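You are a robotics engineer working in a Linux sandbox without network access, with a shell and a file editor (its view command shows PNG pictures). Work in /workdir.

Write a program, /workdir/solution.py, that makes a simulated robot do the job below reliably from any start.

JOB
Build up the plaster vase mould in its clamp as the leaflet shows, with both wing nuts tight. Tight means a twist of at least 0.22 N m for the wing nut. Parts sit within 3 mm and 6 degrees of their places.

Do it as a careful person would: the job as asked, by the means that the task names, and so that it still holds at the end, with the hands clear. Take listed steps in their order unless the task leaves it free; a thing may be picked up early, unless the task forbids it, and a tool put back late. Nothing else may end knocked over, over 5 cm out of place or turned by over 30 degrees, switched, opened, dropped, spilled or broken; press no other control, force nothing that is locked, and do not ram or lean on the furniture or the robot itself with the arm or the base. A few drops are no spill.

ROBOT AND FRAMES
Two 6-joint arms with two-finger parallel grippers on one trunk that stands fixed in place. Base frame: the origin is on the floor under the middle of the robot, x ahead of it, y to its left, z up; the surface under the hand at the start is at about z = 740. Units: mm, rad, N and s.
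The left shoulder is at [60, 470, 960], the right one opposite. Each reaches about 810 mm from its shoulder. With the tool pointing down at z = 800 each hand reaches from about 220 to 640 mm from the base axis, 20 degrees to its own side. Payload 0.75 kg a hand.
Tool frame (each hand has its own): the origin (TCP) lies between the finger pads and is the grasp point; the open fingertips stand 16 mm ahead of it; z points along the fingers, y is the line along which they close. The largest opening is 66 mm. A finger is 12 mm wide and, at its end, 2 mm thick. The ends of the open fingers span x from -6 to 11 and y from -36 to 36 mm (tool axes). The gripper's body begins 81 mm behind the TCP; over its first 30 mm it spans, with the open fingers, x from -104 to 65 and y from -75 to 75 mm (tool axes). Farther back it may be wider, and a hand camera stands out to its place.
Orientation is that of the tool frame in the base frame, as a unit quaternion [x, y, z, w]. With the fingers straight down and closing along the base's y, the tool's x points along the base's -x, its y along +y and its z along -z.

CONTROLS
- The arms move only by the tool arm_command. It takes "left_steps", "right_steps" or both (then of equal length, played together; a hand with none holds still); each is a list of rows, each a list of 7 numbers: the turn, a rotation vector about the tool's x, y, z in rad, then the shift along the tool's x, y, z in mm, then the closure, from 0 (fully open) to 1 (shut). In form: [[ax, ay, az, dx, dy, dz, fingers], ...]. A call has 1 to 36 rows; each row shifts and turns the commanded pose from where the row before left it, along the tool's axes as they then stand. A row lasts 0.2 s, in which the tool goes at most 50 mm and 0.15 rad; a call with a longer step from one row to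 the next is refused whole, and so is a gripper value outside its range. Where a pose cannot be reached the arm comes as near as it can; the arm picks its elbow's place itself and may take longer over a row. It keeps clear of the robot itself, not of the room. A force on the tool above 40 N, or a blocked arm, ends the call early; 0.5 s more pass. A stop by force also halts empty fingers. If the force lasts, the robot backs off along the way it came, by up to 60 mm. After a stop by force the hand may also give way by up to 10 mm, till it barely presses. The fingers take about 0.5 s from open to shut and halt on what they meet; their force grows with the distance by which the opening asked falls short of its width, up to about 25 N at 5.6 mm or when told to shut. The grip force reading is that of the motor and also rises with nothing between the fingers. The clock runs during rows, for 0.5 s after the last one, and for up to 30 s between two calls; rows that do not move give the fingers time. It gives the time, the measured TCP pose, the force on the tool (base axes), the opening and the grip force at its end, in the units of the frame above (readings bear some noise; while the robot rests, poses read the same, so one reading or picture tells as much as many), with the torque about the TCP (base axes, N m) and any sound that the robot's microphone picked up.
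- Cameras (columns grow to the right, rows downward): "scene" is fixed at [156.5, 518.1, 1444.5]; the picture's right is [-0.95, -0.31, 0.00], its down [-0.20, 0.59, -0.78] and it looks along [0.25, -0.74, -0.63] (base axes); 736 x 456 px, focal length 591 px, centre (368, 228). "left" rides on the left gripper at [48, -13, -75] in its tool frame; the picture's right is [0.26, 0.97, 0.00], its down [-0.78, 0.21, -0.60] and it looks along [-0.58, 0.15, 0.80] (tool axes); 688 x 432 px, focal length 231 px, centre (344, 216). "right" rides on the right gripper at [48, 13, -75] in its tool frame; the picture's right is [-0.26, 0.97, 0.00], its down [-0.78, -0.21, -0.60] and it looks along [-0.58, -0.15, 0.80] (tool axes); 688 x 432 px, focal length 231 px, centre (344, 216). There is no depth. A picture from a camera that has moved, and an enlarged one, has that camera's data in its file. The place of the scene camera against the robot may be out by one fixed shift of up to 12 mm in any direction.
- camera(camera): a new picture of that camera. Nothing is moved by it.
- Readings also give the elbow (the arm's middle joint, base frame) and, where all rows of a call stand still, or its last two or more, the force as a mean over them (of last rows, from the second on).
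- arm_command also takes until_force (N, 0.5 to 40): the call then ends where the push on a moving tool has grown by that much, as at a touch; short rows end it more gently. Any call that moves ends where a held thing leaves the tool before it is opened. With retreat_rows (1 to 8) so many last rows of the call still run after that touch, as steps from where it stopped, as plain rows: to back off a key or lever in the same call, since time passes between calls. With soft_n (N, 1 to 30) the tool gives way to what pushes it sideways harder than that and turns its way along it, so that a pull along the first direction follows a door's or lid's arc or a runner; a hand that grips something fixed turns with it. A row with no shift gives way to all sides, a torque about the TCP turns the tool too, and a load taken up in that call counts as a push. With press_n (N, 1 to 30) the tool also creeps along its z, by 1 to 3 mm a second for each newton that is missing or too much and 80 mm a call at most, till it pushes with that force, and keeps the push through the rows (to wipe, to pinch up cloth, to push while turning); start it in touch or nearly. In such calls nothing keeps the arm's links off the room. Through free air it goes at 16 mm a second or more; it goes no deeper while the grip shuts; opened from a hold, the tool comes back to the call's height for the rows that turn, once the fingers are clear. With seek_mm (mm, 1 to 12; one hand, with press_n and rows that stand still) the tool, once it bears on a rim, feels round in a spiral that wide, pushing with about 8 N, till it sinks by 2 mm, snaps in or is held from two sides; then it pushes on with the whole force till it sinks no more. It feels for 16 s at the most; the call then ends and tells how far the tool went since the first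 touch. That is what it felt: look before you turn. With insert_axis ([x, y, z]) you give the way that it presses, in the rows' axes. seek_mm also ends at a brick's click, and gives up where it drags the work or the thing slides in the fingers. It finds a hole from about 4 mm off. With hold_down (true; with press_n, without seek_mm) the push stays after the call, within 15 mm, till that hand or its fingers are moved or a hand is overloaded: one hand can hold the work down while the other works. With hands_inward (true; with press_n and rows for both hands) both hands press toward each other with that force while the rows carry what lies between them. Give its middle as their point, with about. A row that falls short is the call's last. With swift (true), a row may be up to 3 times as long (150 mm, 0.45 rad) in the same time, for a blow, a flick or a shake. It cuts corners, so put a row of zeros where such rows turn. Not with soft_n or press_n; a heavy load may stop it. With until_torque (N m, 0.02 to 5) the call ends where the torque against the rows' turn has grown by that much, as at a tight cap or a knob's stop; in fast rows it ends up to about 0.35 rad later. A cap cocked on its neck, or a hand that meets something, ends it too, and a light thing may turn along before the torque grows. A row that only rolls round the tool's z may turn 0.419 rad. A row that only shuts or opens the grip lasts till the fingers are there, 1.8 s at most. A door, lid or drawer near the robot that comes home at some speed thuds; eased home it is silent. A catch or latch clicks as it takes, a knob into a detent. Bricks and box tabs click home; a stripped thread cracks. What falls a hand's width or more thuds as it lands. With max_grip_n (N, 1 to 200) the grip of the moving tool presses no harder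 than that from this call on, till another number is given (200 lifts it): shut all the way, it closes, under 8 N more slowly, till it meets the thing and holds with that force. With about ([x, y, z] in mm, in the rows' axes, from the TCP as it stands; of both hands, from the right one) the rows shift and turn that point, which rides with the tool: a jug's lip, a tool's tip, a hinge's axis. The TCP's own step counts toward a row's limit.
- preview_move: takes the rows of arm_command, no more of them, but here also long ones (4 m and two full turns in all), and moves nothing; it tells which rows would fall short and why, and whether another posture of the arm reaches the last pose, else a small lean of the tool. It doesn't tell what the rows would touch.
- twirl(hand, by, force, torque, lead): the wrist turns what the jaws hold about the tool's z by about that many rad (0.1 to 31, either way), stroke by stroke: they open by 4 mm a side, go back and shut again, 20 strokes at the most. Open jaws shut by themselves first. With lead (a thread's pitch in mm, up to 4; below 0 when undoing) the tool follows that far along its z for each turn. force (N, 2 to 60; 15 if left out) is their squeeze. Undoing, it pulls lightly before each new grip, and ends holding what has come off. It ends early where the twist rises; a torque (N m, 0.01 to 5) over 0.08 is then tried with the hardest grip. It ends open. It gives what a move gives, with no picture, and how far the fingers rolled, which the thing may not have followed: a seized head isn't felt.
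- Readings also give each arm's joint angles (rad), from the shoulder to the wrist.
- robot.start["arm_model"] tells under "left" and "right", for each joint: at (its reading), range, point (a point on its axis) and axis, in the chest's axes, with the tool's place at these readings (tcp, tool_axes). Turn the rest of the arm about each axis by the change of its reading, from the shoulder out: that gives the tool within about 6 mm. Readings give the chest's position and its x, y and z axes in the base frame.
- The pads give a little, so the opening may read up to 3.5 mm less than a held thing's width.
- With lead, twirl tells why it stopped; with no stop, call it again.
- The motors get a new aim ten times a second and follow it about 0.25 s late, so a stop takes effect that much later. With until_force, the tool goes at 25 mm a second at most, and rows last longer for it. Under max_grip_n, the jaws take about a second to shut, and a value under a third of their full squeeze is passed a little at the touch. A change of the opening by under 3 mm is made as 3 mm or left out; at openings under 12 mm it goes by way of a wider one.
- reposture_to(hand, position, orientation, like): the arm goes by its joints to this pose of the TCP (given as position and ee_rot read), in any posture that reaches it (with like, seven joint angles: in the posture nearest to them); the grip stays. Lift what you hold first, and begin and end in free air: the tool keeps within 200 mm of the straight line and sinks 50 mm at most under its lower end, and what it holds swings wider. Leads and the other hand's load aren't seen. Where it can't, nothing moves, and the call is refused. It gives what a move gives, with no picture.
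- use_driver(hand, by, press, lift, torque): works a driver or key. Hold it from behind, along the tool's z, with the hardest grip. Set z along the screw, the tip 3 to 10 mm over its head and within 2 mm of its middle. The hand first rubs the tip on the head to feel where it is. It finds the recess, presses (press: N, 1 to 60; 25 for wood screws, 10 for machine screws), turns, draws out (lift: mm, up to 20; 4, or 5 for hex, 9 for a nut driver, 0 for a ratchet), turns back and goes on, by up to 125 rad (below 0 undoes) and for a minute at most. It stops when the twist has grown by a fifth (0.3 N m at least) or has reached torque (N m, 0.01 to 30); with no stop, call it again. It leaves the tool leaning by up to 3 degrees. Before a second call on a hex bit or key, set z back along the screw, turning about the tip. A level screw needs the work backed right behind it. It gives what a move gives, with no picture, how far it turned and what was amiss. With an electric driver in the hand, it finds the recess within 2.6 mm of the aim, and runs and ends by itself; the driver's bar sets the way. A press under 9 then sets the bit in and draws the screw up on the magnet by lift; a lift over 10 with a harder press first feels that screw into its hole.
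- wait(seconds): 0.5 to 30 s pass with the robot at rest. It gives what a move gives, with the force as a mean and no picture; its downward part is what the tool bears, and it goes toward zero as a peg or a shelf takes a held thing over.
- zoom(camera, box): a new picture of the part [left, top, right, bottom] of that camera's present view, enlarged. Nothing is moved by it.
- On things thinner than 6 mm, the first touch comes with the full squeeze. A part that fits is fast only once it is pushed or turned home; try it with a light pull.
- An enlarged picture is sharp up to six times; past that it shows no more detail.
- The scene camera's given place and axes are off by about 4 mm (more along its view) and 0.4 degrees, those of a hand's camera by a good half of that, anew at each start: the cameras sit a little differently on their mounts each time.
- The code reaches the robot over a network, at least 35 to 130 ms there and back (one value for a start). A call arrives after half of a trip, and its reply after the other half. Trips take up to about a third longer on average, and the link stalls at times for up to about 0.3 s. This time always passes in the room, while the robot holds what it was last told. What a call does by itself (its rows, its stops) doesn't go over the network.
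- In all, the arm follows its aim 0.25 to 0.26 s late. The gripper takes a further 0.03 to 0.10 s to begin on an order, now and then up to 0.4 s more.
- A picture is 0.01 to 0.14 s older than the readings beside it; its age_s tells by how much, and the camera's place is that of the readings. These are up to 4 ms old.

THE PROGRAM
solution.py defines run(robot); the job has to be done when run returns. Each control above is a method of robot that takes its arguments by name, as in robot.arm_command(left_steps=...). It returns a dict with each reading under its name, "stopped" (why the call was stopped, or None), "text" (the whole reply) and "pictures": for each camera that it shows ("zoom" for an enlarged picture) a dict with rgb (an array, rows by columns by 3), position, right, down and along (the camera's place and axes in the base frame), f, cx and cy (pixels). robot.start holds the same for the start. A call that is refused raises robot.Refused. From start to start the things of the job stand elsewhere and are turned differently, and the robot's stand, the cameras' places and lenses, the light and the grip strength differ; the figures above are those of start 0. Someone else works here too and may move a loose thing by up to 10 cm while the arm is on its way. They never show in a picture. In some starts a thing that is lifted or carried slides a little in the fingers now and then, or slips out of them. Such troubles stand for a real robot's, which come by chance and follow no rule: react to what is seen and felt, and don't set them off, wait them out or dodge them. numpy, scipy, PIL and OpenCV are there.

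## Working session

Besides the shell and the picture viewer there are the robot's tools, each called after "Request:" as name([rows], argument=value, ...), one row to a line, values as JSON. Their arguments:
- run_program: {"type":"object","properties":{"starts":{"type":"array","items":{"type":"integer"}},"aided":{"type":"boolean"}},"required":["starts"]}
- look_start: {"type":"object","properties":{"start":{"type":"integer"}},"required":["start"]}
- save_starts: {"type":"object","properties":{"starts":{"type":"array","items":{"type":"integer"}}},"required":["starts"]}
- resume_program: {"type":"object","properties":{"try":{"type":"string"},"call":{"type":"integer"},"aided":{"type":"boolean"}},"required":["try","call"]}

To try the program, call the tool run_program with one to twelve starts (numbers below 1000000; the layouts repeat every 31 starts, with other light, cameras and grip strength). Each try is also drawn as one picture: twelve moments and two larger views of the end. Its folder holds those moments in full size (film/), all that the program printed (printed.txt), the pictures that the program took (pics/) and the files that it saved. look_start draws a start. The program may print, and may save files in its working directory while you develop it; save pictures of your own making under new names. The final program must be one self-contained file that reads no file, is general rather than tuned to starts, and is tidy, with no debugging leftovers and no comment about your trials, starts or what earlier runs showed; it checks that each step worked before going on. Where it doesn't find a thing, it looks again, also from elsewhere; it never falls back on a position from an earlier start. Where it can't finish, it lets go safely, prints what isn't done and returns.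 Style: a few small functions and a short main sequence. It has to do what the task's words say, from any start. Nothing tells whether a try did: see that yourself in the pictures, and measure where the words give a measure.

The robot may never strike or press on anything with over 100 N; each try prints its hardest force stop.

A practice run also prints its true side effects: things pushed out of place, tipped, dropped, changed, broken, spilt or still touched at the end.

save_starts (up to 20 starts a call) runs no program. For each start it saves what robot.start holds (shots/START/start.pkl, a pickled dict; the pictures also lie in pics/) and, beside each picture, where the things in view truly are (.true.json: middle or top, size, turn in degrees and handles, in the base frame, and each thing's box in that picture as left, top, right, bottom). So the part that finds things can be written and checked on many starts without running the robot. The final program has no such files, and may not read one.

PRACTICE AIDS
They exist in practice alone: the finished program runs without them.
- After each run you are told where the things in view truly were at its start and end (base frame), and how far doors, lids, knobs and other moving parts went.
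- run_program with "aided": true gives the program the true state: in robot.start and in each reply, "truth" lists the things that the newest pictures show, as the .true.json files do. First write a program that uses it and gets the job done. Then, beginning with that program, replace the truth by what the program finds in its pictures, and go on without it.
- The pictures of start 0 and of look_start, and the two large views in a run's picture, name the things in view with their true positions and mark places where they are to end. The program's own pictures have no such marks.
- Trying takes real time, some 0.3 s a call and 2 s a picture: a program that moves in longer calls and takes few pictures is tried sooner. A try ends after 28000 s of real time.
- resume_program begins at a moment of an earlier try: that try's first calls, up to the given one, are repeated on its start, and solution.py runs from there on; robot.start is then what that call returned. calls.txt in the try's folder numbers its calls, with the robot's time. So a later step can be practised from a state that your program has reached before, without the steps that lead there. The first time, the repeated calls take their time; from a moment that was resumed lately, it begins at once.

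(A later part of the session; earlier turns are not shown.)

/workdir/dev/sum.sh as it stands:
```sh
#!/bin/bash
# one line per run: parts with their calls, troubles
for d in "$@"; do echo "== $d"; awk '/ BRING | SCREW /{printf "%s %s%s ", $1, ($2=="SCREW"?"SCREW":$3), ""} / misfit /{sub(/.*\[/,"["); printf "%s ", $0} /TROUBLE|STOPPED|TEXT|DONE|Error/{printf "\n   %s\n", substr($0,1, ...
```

```bash
cd /workdir; cat src/s8*.py src/s9*.py; cat dev/harness.py dev/x1.py dev/x5.py
```

```text
# ---------------------------------------------------------------- looking

def look(world, arm):
    """Takes a picture with an arm's camera and learns from it. Returns which things were there."""
    arm.view = View(world.robot.camera(camera=arm.side)["pictures"][arm.side])
    world.moved(arm)
    return world.see(arm, arm.view)


def park(world, arm):
    T = shift(230, 400 * arm.sign, 1080) @ turn(Y, PI)
    if norm((arm.tool() - T)[:3, 3]) > 70:
        travel(world, arm, T)


def call_up(world, arm):
    """Gets the other arm out of this one's way, unless it is holding something out."""
    if not world.other(arm).held:
        park(world, world.other(arm))


def view_from(world, arm, point, yaw, distance=370):
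    """Points the camera at a place on the table, leaning as far as the reach demands."""
    eye = arm.lens[:3, 3] + distance * np.array([-.2, .05 * arm.sign, .98])
    T = shift(*point, TABLE) @ turn(Z, yaw) @ turn(Y, PI - np.arange(-5, 36, 5) * DEG) @ shift(*-eye)
    cost = strain(arm, T) + (25 - arm_clearance(arm, T, obstacles(world)))
    if cost.min() > 20:
        return False
    call_up(world, arm)
    travel(world, arm, T[cost.argmin()])
    return True


def bench(world):
    """The part of the table on which things may lie."""
    return world.clamp.pose[:2, 3] + [[-260, -330], [200, 330]]


def find_clamp(world):
    zone = np.array([[300, -300], [700, 250]])
    for y, arm in itertools.product((-30, -130, 70), world.arms):
        if view_from(world, arm, (470, y), -45 * DEG * arm.sign, 400):
            look(world, arm)
            T, score = search(world, world.clamp, [Shot(world, arm, zone)], zone)
            world.put(world.clamp, T @ turn(Z, PI * (np.sin(heading(T)) < 0)), [40, 40, .1, .05, .05, 10])
            world.learn(world.relative(arm, world.clamp)[1], np.diag(np.array([6, 6, 1e3, 9, 9, .04]) ** -2.), np.zeros(6))
            if world.measure(arm, arm.view, world.clamp) and world.clamp.support > .65:
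                return
            world.clamp.pose = None
    raise Trouble("the clamp was not found")


def locate(world, thing, shots):
    """Searches pictures for a thing; it stays as it was thought to be if they do not show it."""
    before, thing.pose = thing.pose, None
    T, score = search(world, thing, shots, bench(world))
    thing.pose = before
    if score > .32:
        world.put(thing, T, thing.on_table(4))
    return score > .32


def survey(world, turned=0.0):
    """Looks over the table from both sides and searches for the things that are lost."""
    shots = []
    for arm in world.arms:
        for x, y, yaw in ((0, 0, -45), (-140, 190, 0), (90, 190, 0), (-20, 200, -60)):
            if view_from(world, arm, world.clamp.pose[:2, 3] + [x, y * arm.sign], yaw * DEG * arm.sign + turned):
                look(world, arm)
                shots.append(Shot(world, arm, bench(world)))
    for thing in world.things:
        if thing.pose is None and locate(world, thing, shots):
            x, y, z = (apply(thing.pose, thing.shape.wire) - world.clamp.pose[:3, 3]).T
            world.back = int(np.max((x - z / 2 + 10)[abs(y + 50) < 215], initial=world.back))


# --------------------------------------------------------------- handling

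def find_again(world, arm, thing):
    """Checks a thing's pose from close by; someone may have moved it."""
    world.loosen(thing, [1.5, 1.5, 0, 0, 0, 1.5])
    if look(world, arm)[thing] and thing.support > .6:
        return
    thing.disturbed = True
    if not thing.holder and not locate(world, thing, [Shot(world, arm, bench(world))]):
        thing.pose = None
    raise Trouble(f"the {thing.name} is not where it was")


def pick(world, arm, thing, grasp):
    """Takes a thing from where it lies, or from the other hand."""
    giver = thing.holder
    call_up(world, arm)
    arm.closure = 1 - grasp.opening / OPEN
    travel(world, arm, clear_of(entry(world, thing, grasp)))
    find_again(world, arm, thing)
    arm.move(clear_of(entry(world, thing, grasp), 15))
    find_again(world, arm, thing)
    T = entry(world, thing, grasp)
    arm.move(clear_of(T, 0), T @ shift(z=-10))
    arm.trim(T @ shift(z=-10), TIPS, [1.5, 1.5, 3, .04, .04, .04])
    if norm(arm.offset(T @ shift(z=-10), TIPS)[:3]) < 6:
        arm.move(T, step=4)
        thing.disturbed, held = True, inv(arm.tool()) @ world.where(thing) @ turn(Z, grasp.twist)
        arm.grip(0)
        if -6 < arm.width - grasp.width < 4 + grasp.cost:
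            arm.held, arm.grasp, thing.placed = thing, grasp, False
            world.put(thing, held, [1.5, 1, 1.5, 2.5, 6, 3 + grasp.cost * (grasp.use != "final") * 2], arm)
            if giver:
                let_go(giver, giver.width + 10)
                park(world, giver)
            arm.move(shift(z=30) @ arm.tool(), step=6)
            check_hold(world, arm)
            return draw_out(world, arm)
    let_go(arm, grasp.opening)
    world.loosen(thing, thing.on_table(5))
    find_again(world, arm, thing)
    raise Trouble(f"the fingers missed the {thing.name}")


def check_hold(world, arm, slide=.5):
    """Measures how the held thing sits in the fingers; it may have slid."""
    thing = arm.held
    for spread in (slide, 4):
        world.loosen(thing, spread * np.array([1, .3, 1, 1, 3, 1]))
        seen = look(world, arm)[thing]
        if seen and (thing.support > .6 or spread > slide) or seen is None and arm.width > 4:
            return
    raise Trouble(f"the {thing.name} does not show in the fingers")


def draw_out(world, arm):
    """Takes the held thing sideways from under anything at the table's side that may overhang it."""
    steps = np.vstack([np.zeros(3), *(ring(r, 0, n=12) for r in (15, 30, 45))])
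    T, others = shift(*steps.T) @ arm.tool(), obstacles(world)
    if clearance(arm.held.shape, T[:1] @ arm.held.pose, others[-1:])[0] < 6:
        gaps = np.minimum(clearance(arm.held.shape, T @ arm.held.pose, others, 12.0), arm_clearance(arm, T, others) + 8)
        arm.move(T[np.argmax(gaps - norm(steps, axis=1) / 20 - 99 * ~arm.joints(T)[1])])


def let_go(arm, opening):
    """Opens the fingers and backs out."""
    arm.held = None
    arm.grip(min(opening, OPEN))
    T = arm.tool()
    arm.move(clear_of(T, 0), clear_of(T), step=6)


def release(world, arm, T, spread):
    """Leaves the held thing at about T, and looks where it has stayed."""
    thing = arm.held
    world.put(thing, T, spread)
    let_go(arm, arm.width + 12)
    if not look(world, arm)[thing]:
        world.loosen(thing, [4, 4, 4, 6, 6, 6])
        find_again(world, arm, thing)


def set_down(world, arm, spot):
    """Puts the held thing on the table."""
    thing = arm.held
    travel(world, arm, shift(z=30) @ spot @ inv(thing.pose))
    check_hold(world, arm)
    T = spot @ inv(thing.pose)
    T = shift(z=max(0, TABLE + 1 - lowest(finger_shape(arm.width), T))) @ T
    arm.move(shift(z=8) @ T)
    arm.trim(shift(z=8) @ T, TIPS, [4, 4, 3, .02, .02, .06], 3)
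    arm.move(shift(z=-1.5) @ T, step=3, touching=True)
    release(world, arm, spot, thing.on_table(3.5))


Seat = collections.namedtuple("Seat", "on places rim slack aside")


def line_up(world, arm, entry, slack):
    """Brings the held thing to rest just above the tool pose entry(), within slack."""
    thing, size = arm.held, arm.held.shape.radius
    within = [slack, slack, 2, max(.015, .7 / size), max(.015, .7 / size), 1.4 * slack / size]

    def above(up):
        return arm.tool(arm.raised(arm.joints(entry())[0], up))

    arm.move(shift(z=6) @ above(4))
    check_hold(world, arm)
    arm.move(above(4), step=3)
    for _ in range(3):
        arm.trim(above(4), thing.pose[:3, 3], within, 6)
        check_hold(world, arm, .2)
        if abs(arm.offset(above(4), thing.pose[:3, 3]) / within).max() < 1.6:
            break
    arm.settle(1)


def insert(world, arm, seat, place):
    """Lowers the held thing into its seat. seat.rim above it, it has to be within seat.slack."""
    thing = arm.held

    def target(up, aside=1.0):
        return shift(z=up) @ seat.on() @ place @ shift(y=aside * seat.aside) @ inv(thing.pose)

    def height():
        return (world.where(thing) - seat.on() @ place)[2, 3]

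    travel(world, arm, target(seat.rim + 22, max(1, seat.aside)))
    check_hold(world, arm)
    for guess in shift(*np.vstack([np.zeros((2, 3)), ring(2.5 * seat.slack, 0, n=5)[[0, 2, 4, 1, 3]]]).T):
        line_up(world, arm, lambda: guess @ target(seat.rim), seat.slack)
        arm.follow(arm.raised(arm.q, -np.arange(2, 11 if thing in world.nuts else 7, 2)), touching=True)
        if thing in world.nuts:
            if start_thread(world, arm):
                return
        else:
            arm.move(target(-2), step=2.5, touching=True)
            for other in world.things:
                if other.placed:
                    world.loosen(other, [.7, .7, .1, .1, .1, .5])
            check_hold(world, arm)
            if height() < 3.5:
                T = target(height(), 0)
                arm.move(T, step=1, touching=True)
                arm.trim(T, thing.pose[:3, 3], [1, 1, 2, .05, .05, .03], 3)
                return
        arm.move(shift(z=max(0, seat.rim + 8 - height())) @ arm.tool(), touching=True)
    raise Trouble(f"the {thing.name} does not go into its place")


def misfit(thing, seat):
    """How far a thing is from its place: sideways, upwards, and turned in degrees."""
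    v = vector(inv(seat.on() @ seat.places) @ thing.pose)
    v = v[abs(v[:, 5]).argmin()]
    return np.array([norm(v[:2]), abs(v[2]), norm(v[3:5 + (len(seat.places) < 3)]) / DEG])


def recover(world, thing):
    """After trouble: notes whether the thing has left the fingers."""
    arm = thing.holder
    if arm and arm.width < 4:
        thing.pose = thing.holder = None
        let_go(arm, OPEN)


def bring(world, thing, seat, ahead=()):
    """Puts a thing in its seat. If other parts are to go in first (ahead), only moves it
    to where it can be had afterwards."""
    direct, troubles = not ahead, []
    for _ in range(24):
        try:
            if thing.pose is None:
                survey(world, len(troubles) * .3)
            if thing.pose is None:
                raise Trouble(f"the {thing.name} was not found")
            arm, grasp, T, kind = plan(world, thing, seat.on() @ seat.places, direct, ahead)
            if arm is not thing.holder:
                pick(world, arm, thing, grasp)
            elif kind == "air":
                travel(world, arm, T @ grasp.pose)
                check_hold(world, arm)
            elif kind == "table":
                set_down(world, arm, T)
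                direct = True
                if ahead:
                    return
            else:
                insert(world, arm, seat, inv(seat.on()) @ T)
                release(world, arm, world.where(thing), [1.5, 1.5, 1.5, 1, 1, 2])
                thing.placed = True
                if (misfit(thing, seat) < [2.5, 2.5, 4]).all() or thing in world.nuts:
                    return
                raise Trouble(f"the {thing.name} does not sit right")
        except Trouble as trouble:
            troubles.append(trouble)
            note(trouble)
            if len(troubles) > 5:
                break
            recover(world, thing)
            direct = not (ahead or thing.holder)
    raise Trouble(f"{troubles[-1] if troubles else 'no way found'}")


def note(trouble):
    print("Trying again:", trouble)


# --------------------------------------------------------------- screwing

def start_thread(world, arm):
    """Turns the held nut a little way onto its rod, pressing lightly. Returns whether it then resists a pull."""
    nut = arm.held
    axis = shift(*world.where(nut)[:3, 3])
    path, possible = arm.joints(axis @ turn(Z, -np.arange(1, 11) * 6 * DEG) @ inv(axis) @ shift(z=-2) @ arm.tool())
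    path = path[np.logical_and.accumulate(possible & (abs(np.diff([arm.q, *path], axis=0)).max(1) < .3))]
    if len(path):
        arm.follow(path, touching=True)
    low = arm.tool()[2, 3]
    arm.follow(arm.raised(arm.q, [4, 8]), touching=True)
    if arm.tool()[2, 3] > low + 3.5:
        return False
    arm.follow(arm.raised(arm.q, [-.5]), touching=True)
    return True


def fork_post(world, nut):
    """The arm, and the tilt of its hand, with which a nut is best turned."""
    tilts = turn(Z, np.arange(12) * PI / 6)[:, None] @ turn(Y, np.arange(0, 29, 2) * DEG)
    tilts = (tilts @ turn(Z, -np.arange(12) * PI / 6)[:, None]).reshape(-1, 1, 4, 4)
    T = shift(*nut.pose[:3, 3]) @ tilts @ turn(Y, PI) @ turn(Z, np.arange(4) * PI / 2) @ shift(z=-26)
    cost = np.array([strain(arm, T, .5).min(1) for arm in world.arms]) + 40 * (1 - tilts[:, 0, 2, 2])
    side, k = np.unravel_index(cost.argmin(), cost.shape)
    return world.arms[side], tilts[k, 0]


def fork_pose(world, arm, nut, tilt):
    """The hand with its fingertips on both sides of the hub, between the wings, rolled well back."""
    height = world.bar.pose[2, 3] + 14 + 6 + 15 * np.sqrt(1 - tilt[2, 2] ** 2)
    T = shift(*nut.pose[:2, 3], height) @ tilt @ turn(Z, heading(nut.pose) + np.array([0, PI])) @ turn(Y, PI)
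    T = T @ turn(Z, .25) @ shift(z=-16.44)
    return T[abs(arm.joints(T)[0][:, 5] + 1.3).argmin()]


def screw(world, nut, torque):
    """Turns a nut stroke by stroke, with the open fingers as a fork, until it resists with that torque."""
    arm, tilt = fork_post(world, nut)
    call_up(world, arm)
    arm.closure = 1 - 26 / OPEN
    for _ in range(16):
        travel(world, arm, fork_pose(world, arm, nut, tilt) @ shift(z=-30))
        find_again(world, arm, nut)
        T = fork_pose(world, arm, nut, tilt)
        arm.move(T @ shift(z=-18), T, step=5, touching=True)
        arm.trim(T, np.array([0, 0, 16.44]), [1.5, 1.5, 1.5, .06, .06, .15], 4)
        start, tight = arm.q[5], False
        if arm.roll(2.85 - arm.aim[5], until_torque=.15):
            while arm.aim[5] < 2.95 and not tight:
                arm.roll(.04)
                tight = arm.twist > torque
        nut.pose = nut.pose @ turn(Z, -max(0, arm.q[5] - start - .6))
        world.loosen(nut, [.3, .3, .7, .5, .5, 12])
        arm.roll(arm.q[5] - .3 - arm.aim[5])
        arm.move(arm.tool() @ shift(z=-30), step=6)
        if tight:
            return find_again(world, arm, nut)
    raise Trouble("a wing nut does not get tight")

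# ------------------------------------------------------------------- job

def upright(world, *things):
    """A frame on the table with the clamp's axes, under the middle of some things."""
    return lambda: shift(*np.mean([t.pose[:2, 3] for t in things], 0) - world.clamp.pose[:2, 3]) @ world.clamp.pose


def steps(world):
    def places(z, count, x=0, first=0):
        return shift(x, 0, z) @ turn(Z, first + np.arange(count) * 2 * PI / count)

    far, near = sorted(world.halves, key=lambda t: -t.pose[0, 3])
    right, left = sorted(world.nuts, key=lambda t: t.pose[1, 3])
    clamp, foot, mould = upright(world, world.clamp), upright(world, world.foot), upright(world, far, near)
    return [(world.foot, Seat(clamp, places(18, 2), 8, .8, 0)),
            (far, Seat(foot, places(36, 1, first=PI), 10, .8, 2)),
            (near, Seat(foot, places(36, 1), 10, .8, 4)),
            (world.band, Seat(mould, places(80.5, 2), 36, 1, 0)),
            (world.collar, Seat(mould, places(108.5, 24), 8, .7, 0)),
            (world.bar, Seat(clamp, places(138.5, 2), 24, .5, 0)),
            (right, Seat(clamp, places(159, 24, -ROD_X), 3, .5, 0)),
            (left, Seat(clamp, places(159, 24, ROD_X), 3, .5, 0))]


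def build(world):
    find_clamp(world)
    for turned in (0, .4, -.4):
        if any(thing.pose is None for thing in world.things):
            survey(world, turned)
    jobs = steps(world)
    bring(world, *jobs[0])
    for k, (thing, seat) in list(enumerate(jobs))[3:]:
        x, y = thing.pose[:2, 3] - world.clamp.pose[:2, 3]
        if x > 50 and abs(y) < 190:
            bring(world, thing, seat, [(t.shape, world.clamp.pose @ s.places[0]) for t, s in jobs[1:min(k, 6)]])
    for thing, seat in jobs[1:]:
        bring(world, thing, seat)
        if thing in world.nuts:
            screw(world, thing, .4)
    for arm in world.arms:
        park(world, arm)

# ======================= development harness =======================
import pickle, time, os, sys, traceback
np.set_printoptions(precision=1, suppress=True, linewidth=220)
class Dbg: calls = 0; pics = 0; t0 = time.time(); f = None; truth = None; world = None
def log(*a):
    if Dbg.f is None: Dbg.f = open('log.txt', 'w')
    print('%3d' % Dbg.calls, *a, file=Dbg.f, flush=True)
class Spy:
    def __init__(s, robot): s.r = robot; s.start = robot.start; s.Refused = robot.Refused
    def __getattr__(s, name):
        f = getattr(s.r, name)
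        def g(**k):
            Dbg.calls += 1
            r = f(**k)
            if r.get('pictures'): Dbg.pic = list(r['pictures'].values())[0]
            if r.get('truth'): Dbg.truth = r['truth']
            if r.get('stopped'): log('STOPPED', name, r['stopped'])
            for l in r['text'].split('\n'):
                if 'sound' in l or 'heard' in l or 'short' in l or name in ('twirl',) and not l.startswith(('left', 'right', 'chest', 'clock')): log('TEXT', l[:200])
            return r
        return g
def fmt(v): return np.array2string(np.r_[v[:3], np.array(v[3:]) / DEG], separator=' ')
def overlay(w, arm, scale=1):
    v = arm.view; im = cv2.resize(np.uint8((v.rgb - 4).clip(0, 255)), None, fx=scale, fy=scale)
    for t in w.things:
        if t.pose is None: continue
        M = w.relative(arm, t)[0]; i = visible(v, t.shape, M, w.blockers(arm, t))
        for u in (v.project(apply(M, t.shape.points[i])) + .5) * scale - .5: cv2.circle(im, (int(u[0] * 8), int(u[1] * 8)), 4, (255, 0, 0), -1, cv2.LINE_AA, 3)
    return im
_look = look
def look(world, arm):
    before = arm.tool(); hb = arm.held.pose.copy() if arm.held else None
    state = pickle.dumps(snapshot(world))
    seen = _look(world, arm)
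    os.makedirs('ov', exist_ok=True); cv2.imwrite('ov/%03d.jpg' % Dbg.calls, overlay(world, arm)[..., ::-1]); open('ov/%03d.pkl' % Dbg.calls, 'wb').write(state)
    pickle.dump((arm.side, {**Dbg.pic, 'rgb': cv2.imencode('.png', np.asarray(Dbg.pic['rgb']))[1]}, Dbg.truth), open('ov/%03d.pic' % Dbg.calls, 'wb'))
    log('look', arm.side[0], ' '.join('%s%s%d' % (t.name[:2], '' if s else '!', 100 * t.support) for t, s in seen.items() if s is not None), 'dtool', fmt(arm.offset(before, TIPS)),
        '' if hb is None else 'dheld' + fmt(vector(inv(hb) @ arm.held.pose)))
    return seen
def snapshot(w):
    return dict(arms=[{k: (tuple(v) if k == 'grasp' and v else v if k != 'held' or v is None else w.things.index(v)) for k, v in a.__dict__.items() if k not in ('robot', 'view', 'reply')} for a in w.arms],
                things=[{k: (v if k != 'holder' or v is None else w.arms.index(v)) for k, v in t.__dict__.items() if k not in ('shape', 'rests')} for t in w.things],
                cov=w.covariance, last=[w.last[a] for a in w.arms], back=w.back, calls=Dbg.calls)
def restore(w, s):
    for a, d in zip(w.arms, s['arms']):
        a.__dict__.update(d); a.grasp = a.grasp and Grasp(*a.grasp); a.held = None if d['held'] is None else w.things[d['held']]
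    for t, d in zip(w.things, s['things']):
        t.__dict__.update(d); t.holder = None if d['holder'] is None else w.arms[d['holder']]
    w.covariance, w.back, Dbg.calls = s['cov'], s['back'], s['calls']; w.last = dict(zip(w.arms, s['last']))
def traced(name, show=lambda *a, **k: '', after=lambda r, *a, **k: None, owner=None):
    f = getattr(owner, name) if owner else globals()[name]
    def g(*a, **k):
        s = show(*a, **k)
        if s is not None: log(name.upper(), s, 't%d' % (time.time() - Dbg.t0))
        r = f(*a, **k); s = after(r, *a, **k)
        if s is not None: log(' ', name, s)
        return r
    if owner: setattr(owner, name, g)
    else: globals()[name] = g
def rel(w, t): return fmt(np.r_[(inv(w.clamp.pose) @ w.where(t))[:3, 3], vector(inv(w.clamp.pose) @ w.where(t))[3:]])
acos = lambda v: np.arccos(np.clip(v, -1, 1))
none = lambda *a, **k: None
traced('pick', lambda w, a, t, g: '%s %s w%g lean %d tw %d at %s' % (a.side, t.name, g.width, acos(-entry(w, t, g)[2, 2]) / DEG, g.twist / DEG, rel(w, t)), lambda r, w, a, t, g: 'in hand vs plan ' + fmt(vector(g.pose @ t.pose)))
traced('set_down'); traced('insert', after=lambda r, w, a, *_: rel(w, a.held)); traced('survey'); traced('find_clamp')
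traced('travel', none, lambda r, w, a, T: fmt(a.offset(T, TIPS)))
traced('locate', none, lambda r, w, t, s: '%s %s %s' % (t.name, r, rel(w, t) if r else ''))
traced('search', none, lambda r, w, t, *a: '%s %.2f' % (t.name, r[1]))
traced('release', none, lambda r, w, a, *_: ' '.join(t.name[:2] + rel(w, t) for t in w.things[1:] if t.pose is not None and norm((t.pose - w.clamp.pose)[:2, 3]) < 90))
traced('move', none, lambda r, a, *P, **k: '%s miss %s F %s' % ('touch' if k.get('touching') else '', fmt(a.offset(P[-1], a.held.pose[:3, 3] if a.held else TIPS)), np.array(a.reply[a.side + '_force'])), Arm)
traced('trim', none, lambda r, a, T, p, *_: '%s %s' % (r, fmt(a.offset(T, p))), Arm)
traced('grip', none, lambda r, a, o, *_, **k: '%g -> %.1f %.1fN' % (o, a.width, a.reply[a.side + '_finger_force']), Arm)
traced('roll', none, lambda r, a, by, **k: '%.2f -> %.2f aim %.2f twist %.2f F %s' % (by, a.q[5], a.aim[5], a.twist, np.array(a.reply[a.side + '_force'])), Arm)
traced('plan', none, lambda r, w, t, *a: '%s %s %s w%g lean %d t%d' % (r[0].side, r[3], r[1].use, r[1].width, acos(-(r[2] @ r[1].pose)[2, 2]) / DEG, time.time() - Dbg.t0))
traced('misfit', none, lambda r, t, s: '%s %s' % (t.name, r))
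traced('start_thread', after=lambda r, w, a: '%s %s' % (r, rel(w, a.held)))
traced('follow', none, lambda r, a, P, **k: None if not k.get('touching') or len(P) > 12 or not a.held else '%s F %s' % (rel(Dbg.world, a.held), np.array(a.reply[a.side + '_force'])), Arm)
traced('fork_post', none, lambda r, w, n: '%s %d' % (r[0].side, acos(r[1][2, 2]) / DEG))
traced('fork_pose', none, lambda r, w, a, n, t: rel(w, n))
traced('screw', lambda w, *a: save(w) or ''); traced('bring', lambda w, t, *a: save(w) or t.name)
def note(t): log('TROUBLE', t)
def save(w):
    Dbg.world = w
    pickle.dump(snapshot(w), open('state%03d.pkl' % Dbg.calls, 'wb')); log('SAVED', Dbg.calls)
def run(robot):
    w = World(Spy(robot))
    try:
        build(w); log('DONE t%d' % (time.time() - Dbg.t0)); print('DONE')
    except Exception:
        log(traceback.format_exc()); print(traceback.format_exc()[-100:])
def run(robot):
    w = resumed(robot)
    try:
        for thing, seat in steps(w):
            if not thing.placed: bring(w, thing, seat)
            if thing in w.nuts and thing.pose[2, 3] > 894.5: screw(w, thing, .4)
        for arm in w.arms: park(w, arm)
        log('DONE t%d' % (time.time() - Dbg.t0)); print('DONE')
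    except Exception:
        log(traceback.format_exc()); print(traceback.format_exc()[-100:])
```

```bash
cd /workdir; dev/sum.sh 022_start13 022_start3 022_start9 022_start15; sed -n '/444 SCREW/,/557 BRING/p' runs/022_start4/log.txt | cut -c1-170
```

```text
== 022_start13
21 foot [0.5 1.9 0.4] 46 wing 64 mould 
    67 TROUBLE the mould half is not where it was
[3.9 0.9 1.3] 
   115 TROUBLE the mould half does not sit right
[1.  0.9 0.6] 139 mould [0.7 0.9 0.9] 216 band [1.3 2.1 1.6] 246 collar [1.  0.4 0.4] 272 bar [0.7 0.7 0.3] 323 wing 
   344 TROUBLE the wing nut is not where it was
[1.1 3.4 0.8] 407 SCREW 
   505 STOPPED arm_command stopped in row 25 (right hand): the torque grew by the amount asked; the commanded pose is now the measure
   530 STOPPED arm_command stopped in row 4 (right hand): the held thing left the tool; the commanded pose is now the measured one
532 wing 
   539 TEXT right hand out of reach, approached as far as the arm can: row 3 (row 3: the arm would meet the robot's body; short by 3.
[1.5 0.4 0.4] 571 SCREW 
   676 STOPPED arm_command stopped in row 29 (left hand): the torque grew by the amount asked; the commanded pose is now the measured
   695 STOPPED arm_command stopped in row 7 (left hand): the torque grew by the amount asked; the commanded pose is now the measured 
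   705 DONE t1999

== 022_start3
21 foot 
    26 TROUBLE the foot piece is not where it was
    28 TROUBLE the foot piece is not where it was
    30 TROUBLE the foot piece is not where it was
    32 TROUBLE the foot piece is not where it was
    34 TROUBLE the foot piece is not where it was
    36 TROUBLE the foot piece is not where it was
       build(w); log('DONE t%d' % (time.time() - Dbg.t0)); print('DONE')

== 022_start9
21 foot [0.9 1.1 0.2] 47 mould [0.3 0.8 0.6] 88 mould [1.3 1.4 1. ] 115 band [1.1 3.3 2.2] 
   149 TROUBLE the band does not sit right
   209 STOPPED arm_command stopped in row 3 (left hand): the held thing left the tool; the commanded pose is now the measured one
   209 TROUBLE the left arm was stopped: stopped in row 3 (left hand): the held thing left the tool; the commanded pose is now the me
   232 TROUBLE the band was not found
   251 TROUBLE the band was not found
   267 TROUBLE the band was not found
   281 TROUBLE the band was not found
       build(w); log('DONE t%d' % (time.time() - Dbg.t0)); print('DONE')

== 022_start15
21 foot 
    44 TROUBLE the foot piece is not where it was
[1.2 1.2 0.3] 82 mould 
   108 STOPPED arm_command stopped in row 4 (left hand): the force on the tool passed its limit at 45 N (the readings are from after 
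   108 TROUBLE the left arm was stopped: stopped in row 4 (left hand): the force on the tool passed its limit at 45 N (the readings a
   108 TROUBLE found no clear way for the left arm
       build(w); log('DONE t%d' % (time.time() - Dbg.t0)); print('DONE')

444 SCREW  t1137
444   fork_post right 0
444   fork_pose [-80.8  -0.2 158.5  -0.   -0.1  44.8]
445   travel [-0.2  0.2  2.1  0.1 -0.2 -0.1]
446 look r cl89 ba95 ba100 mo100 mo100 wi99 dtool [-1.6  0.9 -0.1 -0.2 -0.1  0. ] 
446   fork_pose [-81.4   0.3 158.5  -0.1  -0.1  44.6]
447   move touch miss [-0.6  0.2 -2.   0.1  0.4 -0.4] F [-3.  -1.6  0.7]
448   trim True [ 1.  -1.1 -0.8 -0.1 -0.1  0.2]
449   roll 4.17 -> 2.85 aim 2.85 twist 0.08 F [ 0.1 -0.9  1.2]
450   roll -0.30 -> 2.56 aim 2.55 twist -0.01 F [-2.5 -1.8  1. ]
451   move  miss [ 0.5  0.4  1.9  0.3 -0.2  0.1] F [-0.6 -1.5 -4.8]
451   fork_pose [ -81.4    0.3  158.5    0.2   -0.1 -159.8]
453   travel [-1.3  0.2 -5.5 -0.1  0.4  0.3]
454 look r cl88 ba95 mo100 wi97 dtool [ 0.  -0.1  0.  -0.  -0.1  0. ] 
454   fork_pose [ -81.7    0.2  159.5    0.4   -0.3 -160.1]
455   move touch miss [-1.1 -0.2 -2.1 -0.3  0.3  0.1] F [2.3 1.3 2.6]
456   trim True [ 1.2  0.4  0.9  0.1 -0.4  0.1]
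457   roll 3.75 -> 2.85 aim 2.85 twist 0.05 F [0.7 0.6 1.7]
458   roll -0.30 -> 2.56 aim 2.55 twist -0.02 F [-1.2 -1.1  1.8]
459   move  miss [ 0.5  0.5  3.4  0.4 -0.4 -0. ] F [ 0.1  1.  -3.5]
459   fork_pose [-81.7   0.2 159.5  -0.2  -0.3  19.8]
461   travel [-1.3  0.7 -1.3 -0.3  0.5  0.1]
462 look r cl86 ba94 mo100 wi98 dtool [ 0.  -0.1 -0.1  0.   0.  -0.1] 
462   fork_pose [-82.1   0.3 159.4  -0.2  -0.1  15.5]
463   move touch miss [-0.3 -0.1 -3.4 -0.2  0.2  0.2] F [2.5 1.9 3. ]
464   trim True [-0.2  0.   1.2  0.  -0.   0.2]
465   roll 3.67 -> 2.84 aim 2.85 twist 0.05 F [-0.3  0.6  3.4]
466   roll -0.31 -> 2.55 aim 2.54 twist 0.01 F [-5.1 -4.6 -2.5]
467   move  miss [ 0.3  0.1  2.5  0.1 -0.3 -0. ] F [-0.2 -0.4 -3.7]
467   fork_pose [ -82.1    0.3  159.4    0.1   -0.3 -159.7]
469   travel [-1.1 -0.1 -2.4 -0.1  0.3 -0.2]
470 look r cl88 ba92 mo100 wi96 dtool [-0.5 -0.  -0.3  0.1 -0.   0.2] 
470   fork_pose [ -81.8   -0.1  159.    -0.    -0.4 -159. ]
471   move touch miss [-0.1 -0.8 -3.9 -0.3 -0.   0.3] F [2.9 0.8 2.8]
472   trim True [-0.6  0.3  0.2  0.2  0.1  0. ]
473   roll 3.77 -> 2.84 aim 2.85 twist 0.06 F [-0.7 -0.4  2. ]
474   roll -0.31 -> 2.55 aim 2.54 twist -0.06 F [2.2 3.1 5.1]
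475   move  miss [ 0.7  1.4  1.3  0.3 -0.3  0.1] F [ 0.2  0.8 -3.6]
475   fork_pose [-81.8  -0.1 159.   -0.3   0.   20.3]
477   travel [-0.1 -2.2 -4.  -0.4  0.1  0. ]
478 look r cl89 ba93 ba77 wi98 dtool [-0.2 -0.5 -0.1 -0.  -0.2  0.1] 
478   fork_pose [-81.7  -0.3 158.7  -0.3   0.2  19.8]
479   move touch miss [-0.  -0.3 -1.9 -0.3  0.4 -0. ] F [0.8 2.3 3.2]
480   trim True [ 0.   0.1  0.1 -0.3  0.4 -0.1]
481   roll 3.74 -> 2.85 aim 2.85 twist 0.05 F [-2.5 -2.3  1.8]
482   roll -0.30 -> 2.56 aim 2.55 twist -0.05 F [-3.  -3.1  1.8]
483   move  miss [ 0.2  1.9  3.3  0.4 -0.1 -0. ] F [-1.4 -1.  -4.9]
483   fork_pose [ -81.7   -0.3  158.7   -0.3   -0.5 -160.5]
485   travel [-0.4 -0.7 -3.1 -0.7  0.5  0.4]
486 look r cl87 ba94 mo100 wi95 dtool [ 0.2  0.5  0.3 -0.2  0.   0.1] 
486   fork_pose [ -82.4   -0.1  158.    -0.2   -0.3 -161.9]
487   move touch miss [-1.   0.1 -2.3 -0.   0.2 -0.4] F [2.  2.6 3.7]
488   trim True [ 0.4 -1.   0.9 -0.2 -0.3 -0. ]
489   roll 3.72 -> 2.85 aim 2.85 twist 0.04 F [3.4 1.8 2.5]
490   roll -0.30 -> 2.56 aim 2.55 twist -0.04 F [-1.1 -2.2  2.2]
491   move  miss [ 1.1 -0.2  3.5  0.3 -0.5 -0.3] F [-1.3 -1.  -4.6]
491   fork_pose [-82.4  -0.1 158.   -0.2   0.2  19.5]
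493   travel [-1.1  0.3 -4.8 -0.1  0.4  0.1]
494 look r cl86 ba93 mo100 wi97 dtool [-0.2  0.4  0.2 -0.1  0.   0. ] 
494   fork_pose [-82.7  -0.2 157.3  -0.4   0.   21. ]
495   move touch miss [ 0.1 -1.7 -1.3 -0.5 -0.  -0.2] F [1.8 1.8 3.4]
498   trim True [-1.   0.9  1.5  0.2  0.3 -0.1]
499   roll 3.77 -> 2.85 aim 2.85 twist 0.06 F [ 5.1  5.2 -0.6]
500   roll -0.30 -> 2.56 aim 2.55 twist -0.05 F [ 3.7  3.5 -1.4]
501   move  miss [ 0.6  1.2  2.1  0.3 -0.2 -0.2] F [ 5.5  4.  -1.6]
501   fork_pose [ -82.7   -0.2  157.3   -0.    -0.6 -160.2]
503   travel [ 0.9 -1.   0.8 -0.4 -0.1 -0.2]
504 look r cl88 ba98 wi97 dtool [ 0.1  0.2  0.2 -0.  -0.   0.1] 
504   fork_pose [ -82.8   -0.2  156.7   -0.1   -0.8 -162. ]
505   move touch miss [-1.1 -0.1 -3.3 -0.2  0.5  0.2] F [1.8 1.6 4. ]
506   trim True [ 1.   1.   1.5  0.3 -0.3  0.1]
507   roll 3.72 -> 2.84 aim 2.85 twist 0.04 F [0.3 0.1 2.8]
508   roll -0.31 -> 2.55 aim 2.54 twist -0.05 F [1.5 0.  3.6]
509   move  miss [ 1.2  0.4  2.5  0.1 -0.2 -0. ] F [-0.8 -1.2 -4.2]
509   fork_pose [-82.8  -0.2 156.7  -0.6   0.1  20.1]
511   travel [-1.2 -0.2 -5.4 -0.1  0.5  0.1]
512 look r cl83 ba92 mo100 wi96 dtool [-0.1 -0.1 -0.2 -0.1  0.1 -0.1] 
512   fork_pose [-82.9  -0.1 156.3  -0.4   0.2  14.7]
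513   move touch miss [ 0.4 -1.1 -1.  -0.3  0.2  0.3] F [1.4 1.9 3.2]
513   trim True [ 0.3 -1.1 -1.1 -0.3  0.2  0.3]
514   roll 3.65 -> 2.85 aim 2.85 twist 0.05 F [1.8 0.7 2.6]
515   roll -0.30 -> 2.56 aim 2.55 twist -0.00 F [-4.5 -4.  -0.3]
516   move  miss [ 0.9  1.1  4.5  0.3 -0.3 -0. ] F [-0.2 -0.8 -5.6]
516   fork_pose [ -82.9   -0.1  156.3   -0.4   -0.6 -160. ]
518   travel [-1.2  0.  -4.3  0.   0.4  0.4]
519 look r cl87 ba94 mo100 wi95 dtool [ 0.   0.2  0.1  0.  -0.  -0. ] 
519   fork_pose [ -83.    -0.1  155.8   -0.7   -0.6 -161. ]
520   move touch miss [ 0.6 -0.7 -1.6 -0.3  0.1 -0. ] F [1.2 1.7 2.1]
521   trim True [-0.1  0.5  1.2  0.2  0.1 -0.1]
522   roll 3.73 -> 2.84 aim 2.85 twist 0.06 F [-3.4 -1.6  0.7]
523   roll -0.31 -> 2.55 aim 2.54 twist -0.02 F [0.5 1.7 2.3]
524   move  miss [ 0.6  2.   4.4  0.3 -0.2  0.1] F [-1.5 -1.1 -5. ]
524   fork_pose [-83.   -0.1 155.8  -0.4   0.5  20.1]
526   travel [ 0.5 -2.1 -3.1 -0.6 -0.1 -0.2]
527 look r cl90 ba93 wi98 dtool [-0.  -0.  -0.1 -0.  -0.1 -0. ] 
527   fork_pose [-83.1  -0.1 155.2  -0.6   0.5  19.7]
528   move touch miss [-1.9 -0.6 -2.6 -0.1  0.2  0. ] F [1.5 2.4 4.3]
529   trim True [ 0.8  0.   0.4  0.2 -0.5  0.5]
530   roll 3.74 -> 2.85 aim 2.85 twist 0.04 F [2.2 2.  2.7]
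531   roll -0.30 -> 2.55 aim 2.55 twist -0.01 F [2.6 2.2 2.7]
532   move  miss [ 0.4  0.5  3.4  0.5 -0.4  0.1] F [-0.3 -0.3 -5.1]
532   fork_pose [ -83.1   -0.1  155.2   -0.7   -0.8 -159.6]
534   travel [-0.5  0.1 -0.5 -0.1  0.4  0.1]
535 look r cl88 ba93 mo100 wi96 dtool [-0.1 -0.1  0.1 -0.   0.   0. ] 
535   fork_pose [ -82.9   -0.2  154.4   -0.5   -1.  -164.2]
536   move touch miss [-0.6 -2.  -4.7 -0.5  0.1 -0. ] F [1.6 2.4 3.5]
537   trim True [ 0.6  0.9  0.3  0.4 -0.4  0.2]
538 STOPPED arm_command stopped in row 22 (right hand): the torque grew by the amount asked; the commanded pose is now the measured one
538   roll 3.67 -> 1.82 aim 1.82 twist 0.03 F [1.9 2.4 2.1]
539   roll 0.04 -> 1.85 aim 1.86 twist 0.11 F [3.  4.8 3.5]
540   roll 0.04 -> 1.89 aim 1.90 twist 0.13 F [-5.9 -3.9 -3.6]
541   roll 0.04 -> 1.93 aim 1.94 twist 0.14 F [-5.8 -3.4 -3.9]
542   roll 0.04 -> 1.97 aim 1.98 twist 0.15 F [-7.7 -3.2 -3.9]
543   roll 0.04 -> 2.01 aim 2.02 twist 0.14 F [-2.7  0.9 -2.2]
544   roll 0.04 -> 2.04 aim 2.06 twist 0.14 F [-2.4  0.1 -2.1]
545   roll 0.04 -> 2.09 aim 2.10 twist 0.13 F [ 0.1  3.5 -0.7]
546   roll 0.04 -> 2.12 aim 2.14 twist 0.12 F [ 2.7  5.2 -1.2]
547   roll 0.04 -> 2.16 aim 2.18 twist 0.16 F [6.1 9.2 2.7]
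548   roll 0.04 -> 2.20 aim 2.22 twist 0.25 F [ 2.4  6.1 -1.5]
549   roll 0.04 -> 2.24 aim 2.26 twist 0.24 F [ 2.6  6.6 -3.1]
550   roll 0.04 -> 2.28 aim 2.30 twist 0.30 F [ 6.7 10.9 -0.1]
551   roll 0.04 -> 2.31 aim 2.34 twist 0.27 F [-1.8  2.2 -5.2]
552   roll 0.04 -> 2.35 aim 2.38 twist 0.37 F [ 5.7  9.4 -4.9]
553   roll 0.04 -> 2.39 aim 2.42 twist 0.40 F [ 4.5  9.3 -4.1]
554   roll 0.04 -> 2.43 aim 2.46 twist 0.41 F [ 5.2  8.9 -4. ]
555   roll -0.33 -> 2.13 aim 2.13 twist -0.03 F [-1.4  2.5 -0.4]
556   move  miss [-0.2  0.2 -1.8 -0.   0.3 -0.6] F [-1.  -1.4 -5. ]
557 look r cl97 ba96 ba80 mo100 wi95 dtool [-1.3  0.1 -0.7 -0.5 -0.3  0. ] 
557 SAVED 557
557 BRING wing nut t1454
```

```bash
cd /workdir; sed -n '/^743 STOP/,$p' runs/022_start4/log.txt | cut -c1-170; echo; sed -n '/^505 STOP/,/532 BRING/p' runs/022_start13/log.txt | cut -c1-170; sed -n '/^676 STOP/,$p' runs/022_start13/log.txt | cut -c1-170; ls runs/022_start4; cat runs/022_start4/printed.txt; tail -5 runs/022_start4/calls.txt
```

```text
743 STOPPED arm_command stopped in row 27 (left hand): the torque grew by the amount asked; the commanded pose is now the measured one
743   roll 3.68 -> 2.42 aim 2.42 twist -0.00 F [ 4.6 -3.4  1.7]
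744   roll 0.04 -> 2.45 aim 2.46 twist 0.12 F [ 0.3 -0.4 -0.1]
745   roll 0.04 -> 2.48 aim 2.50 twist 0.18 F [-0.6 -0.2 -0.1]
746   roll 0.04 -> 2.52 aim 2.54 twist 0.19 F [-1.   0.2 -4.3]
747   roll 0.04 -> 2.56 aim 2.58 twist 0.23 F [ 5.1 -3.4 -2.3]
748   roll 0.04 -> 2.59 aim 2.62 twist 0.28 F [-0.4  0.2 -5. ]
749   roll 0.04 -> 2.64 aim 2.66 twist 0.22 F [10.1 -8.6  7.3]
750   roll 0.04 -> 2.67 aim 2.70 twist 0.27 F [-0.5  0.4 -2.6]
751   roll 0.04 -> 2.71 aim 2.74 twist 0.31 F [ 6.6 -5.6  0.9]
752   roll 0.04 -> 2.75 aim 2.78 twist 0.37 F [ 0.7 -0.4 -7.8]
753   roll 0.04 -> 2.79 aim 2.82 twist 0.39 F [ 3.2 -3.2 -5.6]
754   roll 0.04 -> 2.83 aim 2.86 twist 0.43 F [ 4.3 -4.2 -4.7]
755 STOPPED arm_command stopped in row 4 (left hand): the held thing left the tool; the commanded pose is now the measured one
755   roll -0.33 -> 2.60 aim 2.60 twist 0.02 F [-5.1  2.9 -3.3]
756   move  miss [ -1.6  -0.3 -19.7   1.2   1.3   0. ] F [-1.6  2.5 -4.8]
757 look l cl92 ba94 ba99 fo60 mo95 wi93 wi96 dtool [-0.  -0.9 -0.1  0.2  0.1 -0.2] 
759   travel [ 3.1 -4.  -8.7  1.5  2.2  0. ]
759 DONE t2106

505 STOPPED arm_command stopped in row 25 (right hand): the torque grew by the amount asked; the commanded pose is now the measured one
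505   roll 3.77 -> 2.02 aim 2.02 twist -0.04 F [1.4 1.5 1.3]
506   roll 0.04 -> 2.04 aim 2.06 twist 0.10 F [3.2 2.6 2.9]
507   roll 0.04 -> 2.07 aim 2.10 twist 0.20 F [-1.4 -0.7  1.9]
508   roll 0.04 -> 2.12 aim 2.14 twist 0.09 F [-2.1 -1.4  0.9]
509   roll 0.04 -> 2.16 aim 2.18 twist 0.14 F [0.9 0.7 3. ]
510   roll 0.04 -> 2.20 aim 2.22 twist 0.21 F [-4.7 -4.6  0.4]
511   roll 0.04 -> 2.24 aim 2.26 twist 0.19 F [0.8 0.  2.9]
512   roll 0.04 -> 2.28 aim 2.30 twist 0.19 F [-4.8 -5.2  0. ]
513   roll 0.04 -> 2.32 aim 2.34 twist 0.17 F [4.5 3.5 5.7]
514   roll 0.04 -> 2.35 aim 2.38 twist 0.19 F [-0.5 -0.1  2.4]
515   roll 0.04 -> 2.39 aim 2.42 twist 0.24 F [3.7 4.9 6.6]
516   roll 0.04 -> 2.43 aim 2.46 twist 0.24 F [-0.8 -1.3  2.5]
517   roll 0.04 -> 2.47 aim 2.50 twist 0.26 F [-1.6 -1.6  1.9]
518   roll 0.04 -> 2.52 aim 2.54 twist 0.22 F [-3.1 -2.9  0.9]
519   roll 0.04 -> 2.55 aim 2.58 twist 0.22 F [-0.2  0.3  0.6]
520   roll 0.04 -> 2.59 aim 2.62 twist 0.26 F [0.1 1.1 1.2]
521   roll 0.04 -> 2.63 aim 2.66 twist 0.31 F [0.7 0.4 1. ]
522   roll 0.04 -> 2.66 aim 2.70 twist 0.30 F [ 0.4 -0.1  1. ]
523   roll 0.04 -> 2.70 aim 2.74 twist 0.31 F [-0.1  1.   1.4]
524   roll 0.04 -> 2.75 aim 2.78 twist 0.27 F [3.7 4.2 5.9]
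525   roll 0.04 -> 2.79 aim 2.82 twist 0.33 F [1.1 0.9 0.6]
526   roll 0.04 -> 2.83 aim 2.86 twist 0.29 F [0.4 0.2 1.4]
527   roll 0.04 -> 2.87 aim 2.90 twist 0.30 F [-0.9 -0.3  1.2]
528   roll 0.04 -> 2.90 aim 2.94 twist 0.33 F [1.4 1.7 0.4]
529   roll 0.04 -> 2.93 aim 2.98 twist 0.49 F [5.3 5.3 5.2]
530 STOPPED arm_command stopped in row 4 (right hand): the held thing left the tool; the commanded pose is now the measured one
530   roll -0.35 -> 2.62 aim 2.62 twist 0.00 F [3.3 2.2 1.9]
531   move  miss [ 2.5  0.6  6.2  0.6 -0.7 -0. ] F [-1.3 -0.2 -4.5]
532 look r cl99 ba78 ba82 wi88 wi67 dtool [ 0.1 -1.2  1.  -0.   0.2 -0.4] 
532 SAVED 532
532 BRING wing nut t1563
676 STOPPED arm_command stopped in row 29 (left hand): the torque grew by the amount asked; the commanded pose is now the measured one
676   roll 3.76 -> 2.67 aim 2.67 twist -0.00 F [ 2.5 -2.2  0.4]
677   roll 0.04 -> 2.69 aim 2.71 twist 0.12 F [ 2.5 -3.2  0. ]
678   roll 0.04 -> 2.73 aim 2.75 twist 0.13 F [ 7.4 -6.4  3. ]
679   roll 0.04 -> 2.77 aim 2.79 twist 0.21 F [-6.1  6.1 -7.4]
680   roll 0.04 -> 2.81 aim 2.83 twist 0.22 F [ 0.9  0.1 -1.6]
681   roll 0.04 -> 2.84 aim 2.87 twist 0.24 F [ 3.7 -2.8 -2.1]
682   roll 0.04 -> 2.88 aim 2.91 twist 0.27 F [ 5.1 -6.  -0.2]
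683   roll 0.04 -> 2.92 aim 2.95 twist 0.27 F [ 7.4 -8.1  0.6]
684   roll 0.04 -> 2.96 aim 2.99 twist 0.33 F [ 7.1 -7.9 -0.4]
685   roll -0.32 -> 2.66 aim 2.66 twist -0.02 F [-2.6  3.1 -0.4]
686   move  miss [ 1.5  1.  -1.5  0.1 -0.  -0.5] F [-0.3  0.8 -4.5]
686   fork_pose [ 83.4   1.7 154.4  -1.2   0.5 -75.1]
688   travel [-1.   1.5 -3.4  0.2  0.5  0.2]
689 look l cl98 ba97 ba77 fo100 mo91 wi90 wi97 dtool [ 0.2  0.  -0.1 -0.  -0.1 -0.1] 
689   fork_pose [ 83.5   1.6 153.8  -1.2   0.7 -61.7]
690   move touch miss [-1.3  0.8 -5.7  0.5  0.3 -0.1] F [ 2.6 -2.7  3.6]
694   trim True [ 0.8 -0.5 -0.3 -0.  -0.5  0.1]
695 STOPPED arm_command stopped in row 7 (left hand): the torque grew by the amount asked; the commanded pose is now the measured one
695   roll 3.86 -> -0.33 aim -0.33 twist -0.03 F [-2.5  2.  -1.9]
696   roll 0.04 -> -0.31 aim -0.29 twist 0.13 F [-1.   0.5 -2.5]
697   roll 0.04 -> -0.28 aim -0.25 twist 0.20 F [-0.9 -0.2 -4.5]
698   roll 0.04 -> -0.25 aim -0.21 twist 0.25 F [-1.7 -0.2 -6. ]
699   roll 0.04 -> -0.22 aim -0.17 twist 0.39 F [ 1.2 -2.6  0.4]
700   roll 0.04 -> -0.18 aim -0.13 twist 0.49 F [ 5.3 -6.8  2.8]
701   roll -0.34 -> -0.48 aim -0.48 twist -0.01 F [-6.   5.7 -2.7]
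702   move  miss [-0.2 -0.9  0.9 -0.3 -0.1 -0.6] F [-1.   1.3 -4.4]
703 look l cl98 ba99 ba88 fo90 mo87 wi86 wi96 dtool [ 0.3  0.8  0.6 -0.3  0.2  0.1] 
705   travel [ 5.5 -0.9 -5.9  1.2  2.   0.2]
705 DONE t1999
calls.txt
film
film.png
log.txt
ov
pics
printed.txt
solution.py
state021.pkl
state048.pkl
state155.pkl
state208.pkl
state234.pkl
state264.pkl
state353.pkl
state444.pkl
state557.pkl
state650.pkl
DONE
755 1744.7 s arm_command
756 1746.7 s arm_command
757 1746.8 s camera
758 1755.5 s arm_command
759 1760.5 s arm_command
```

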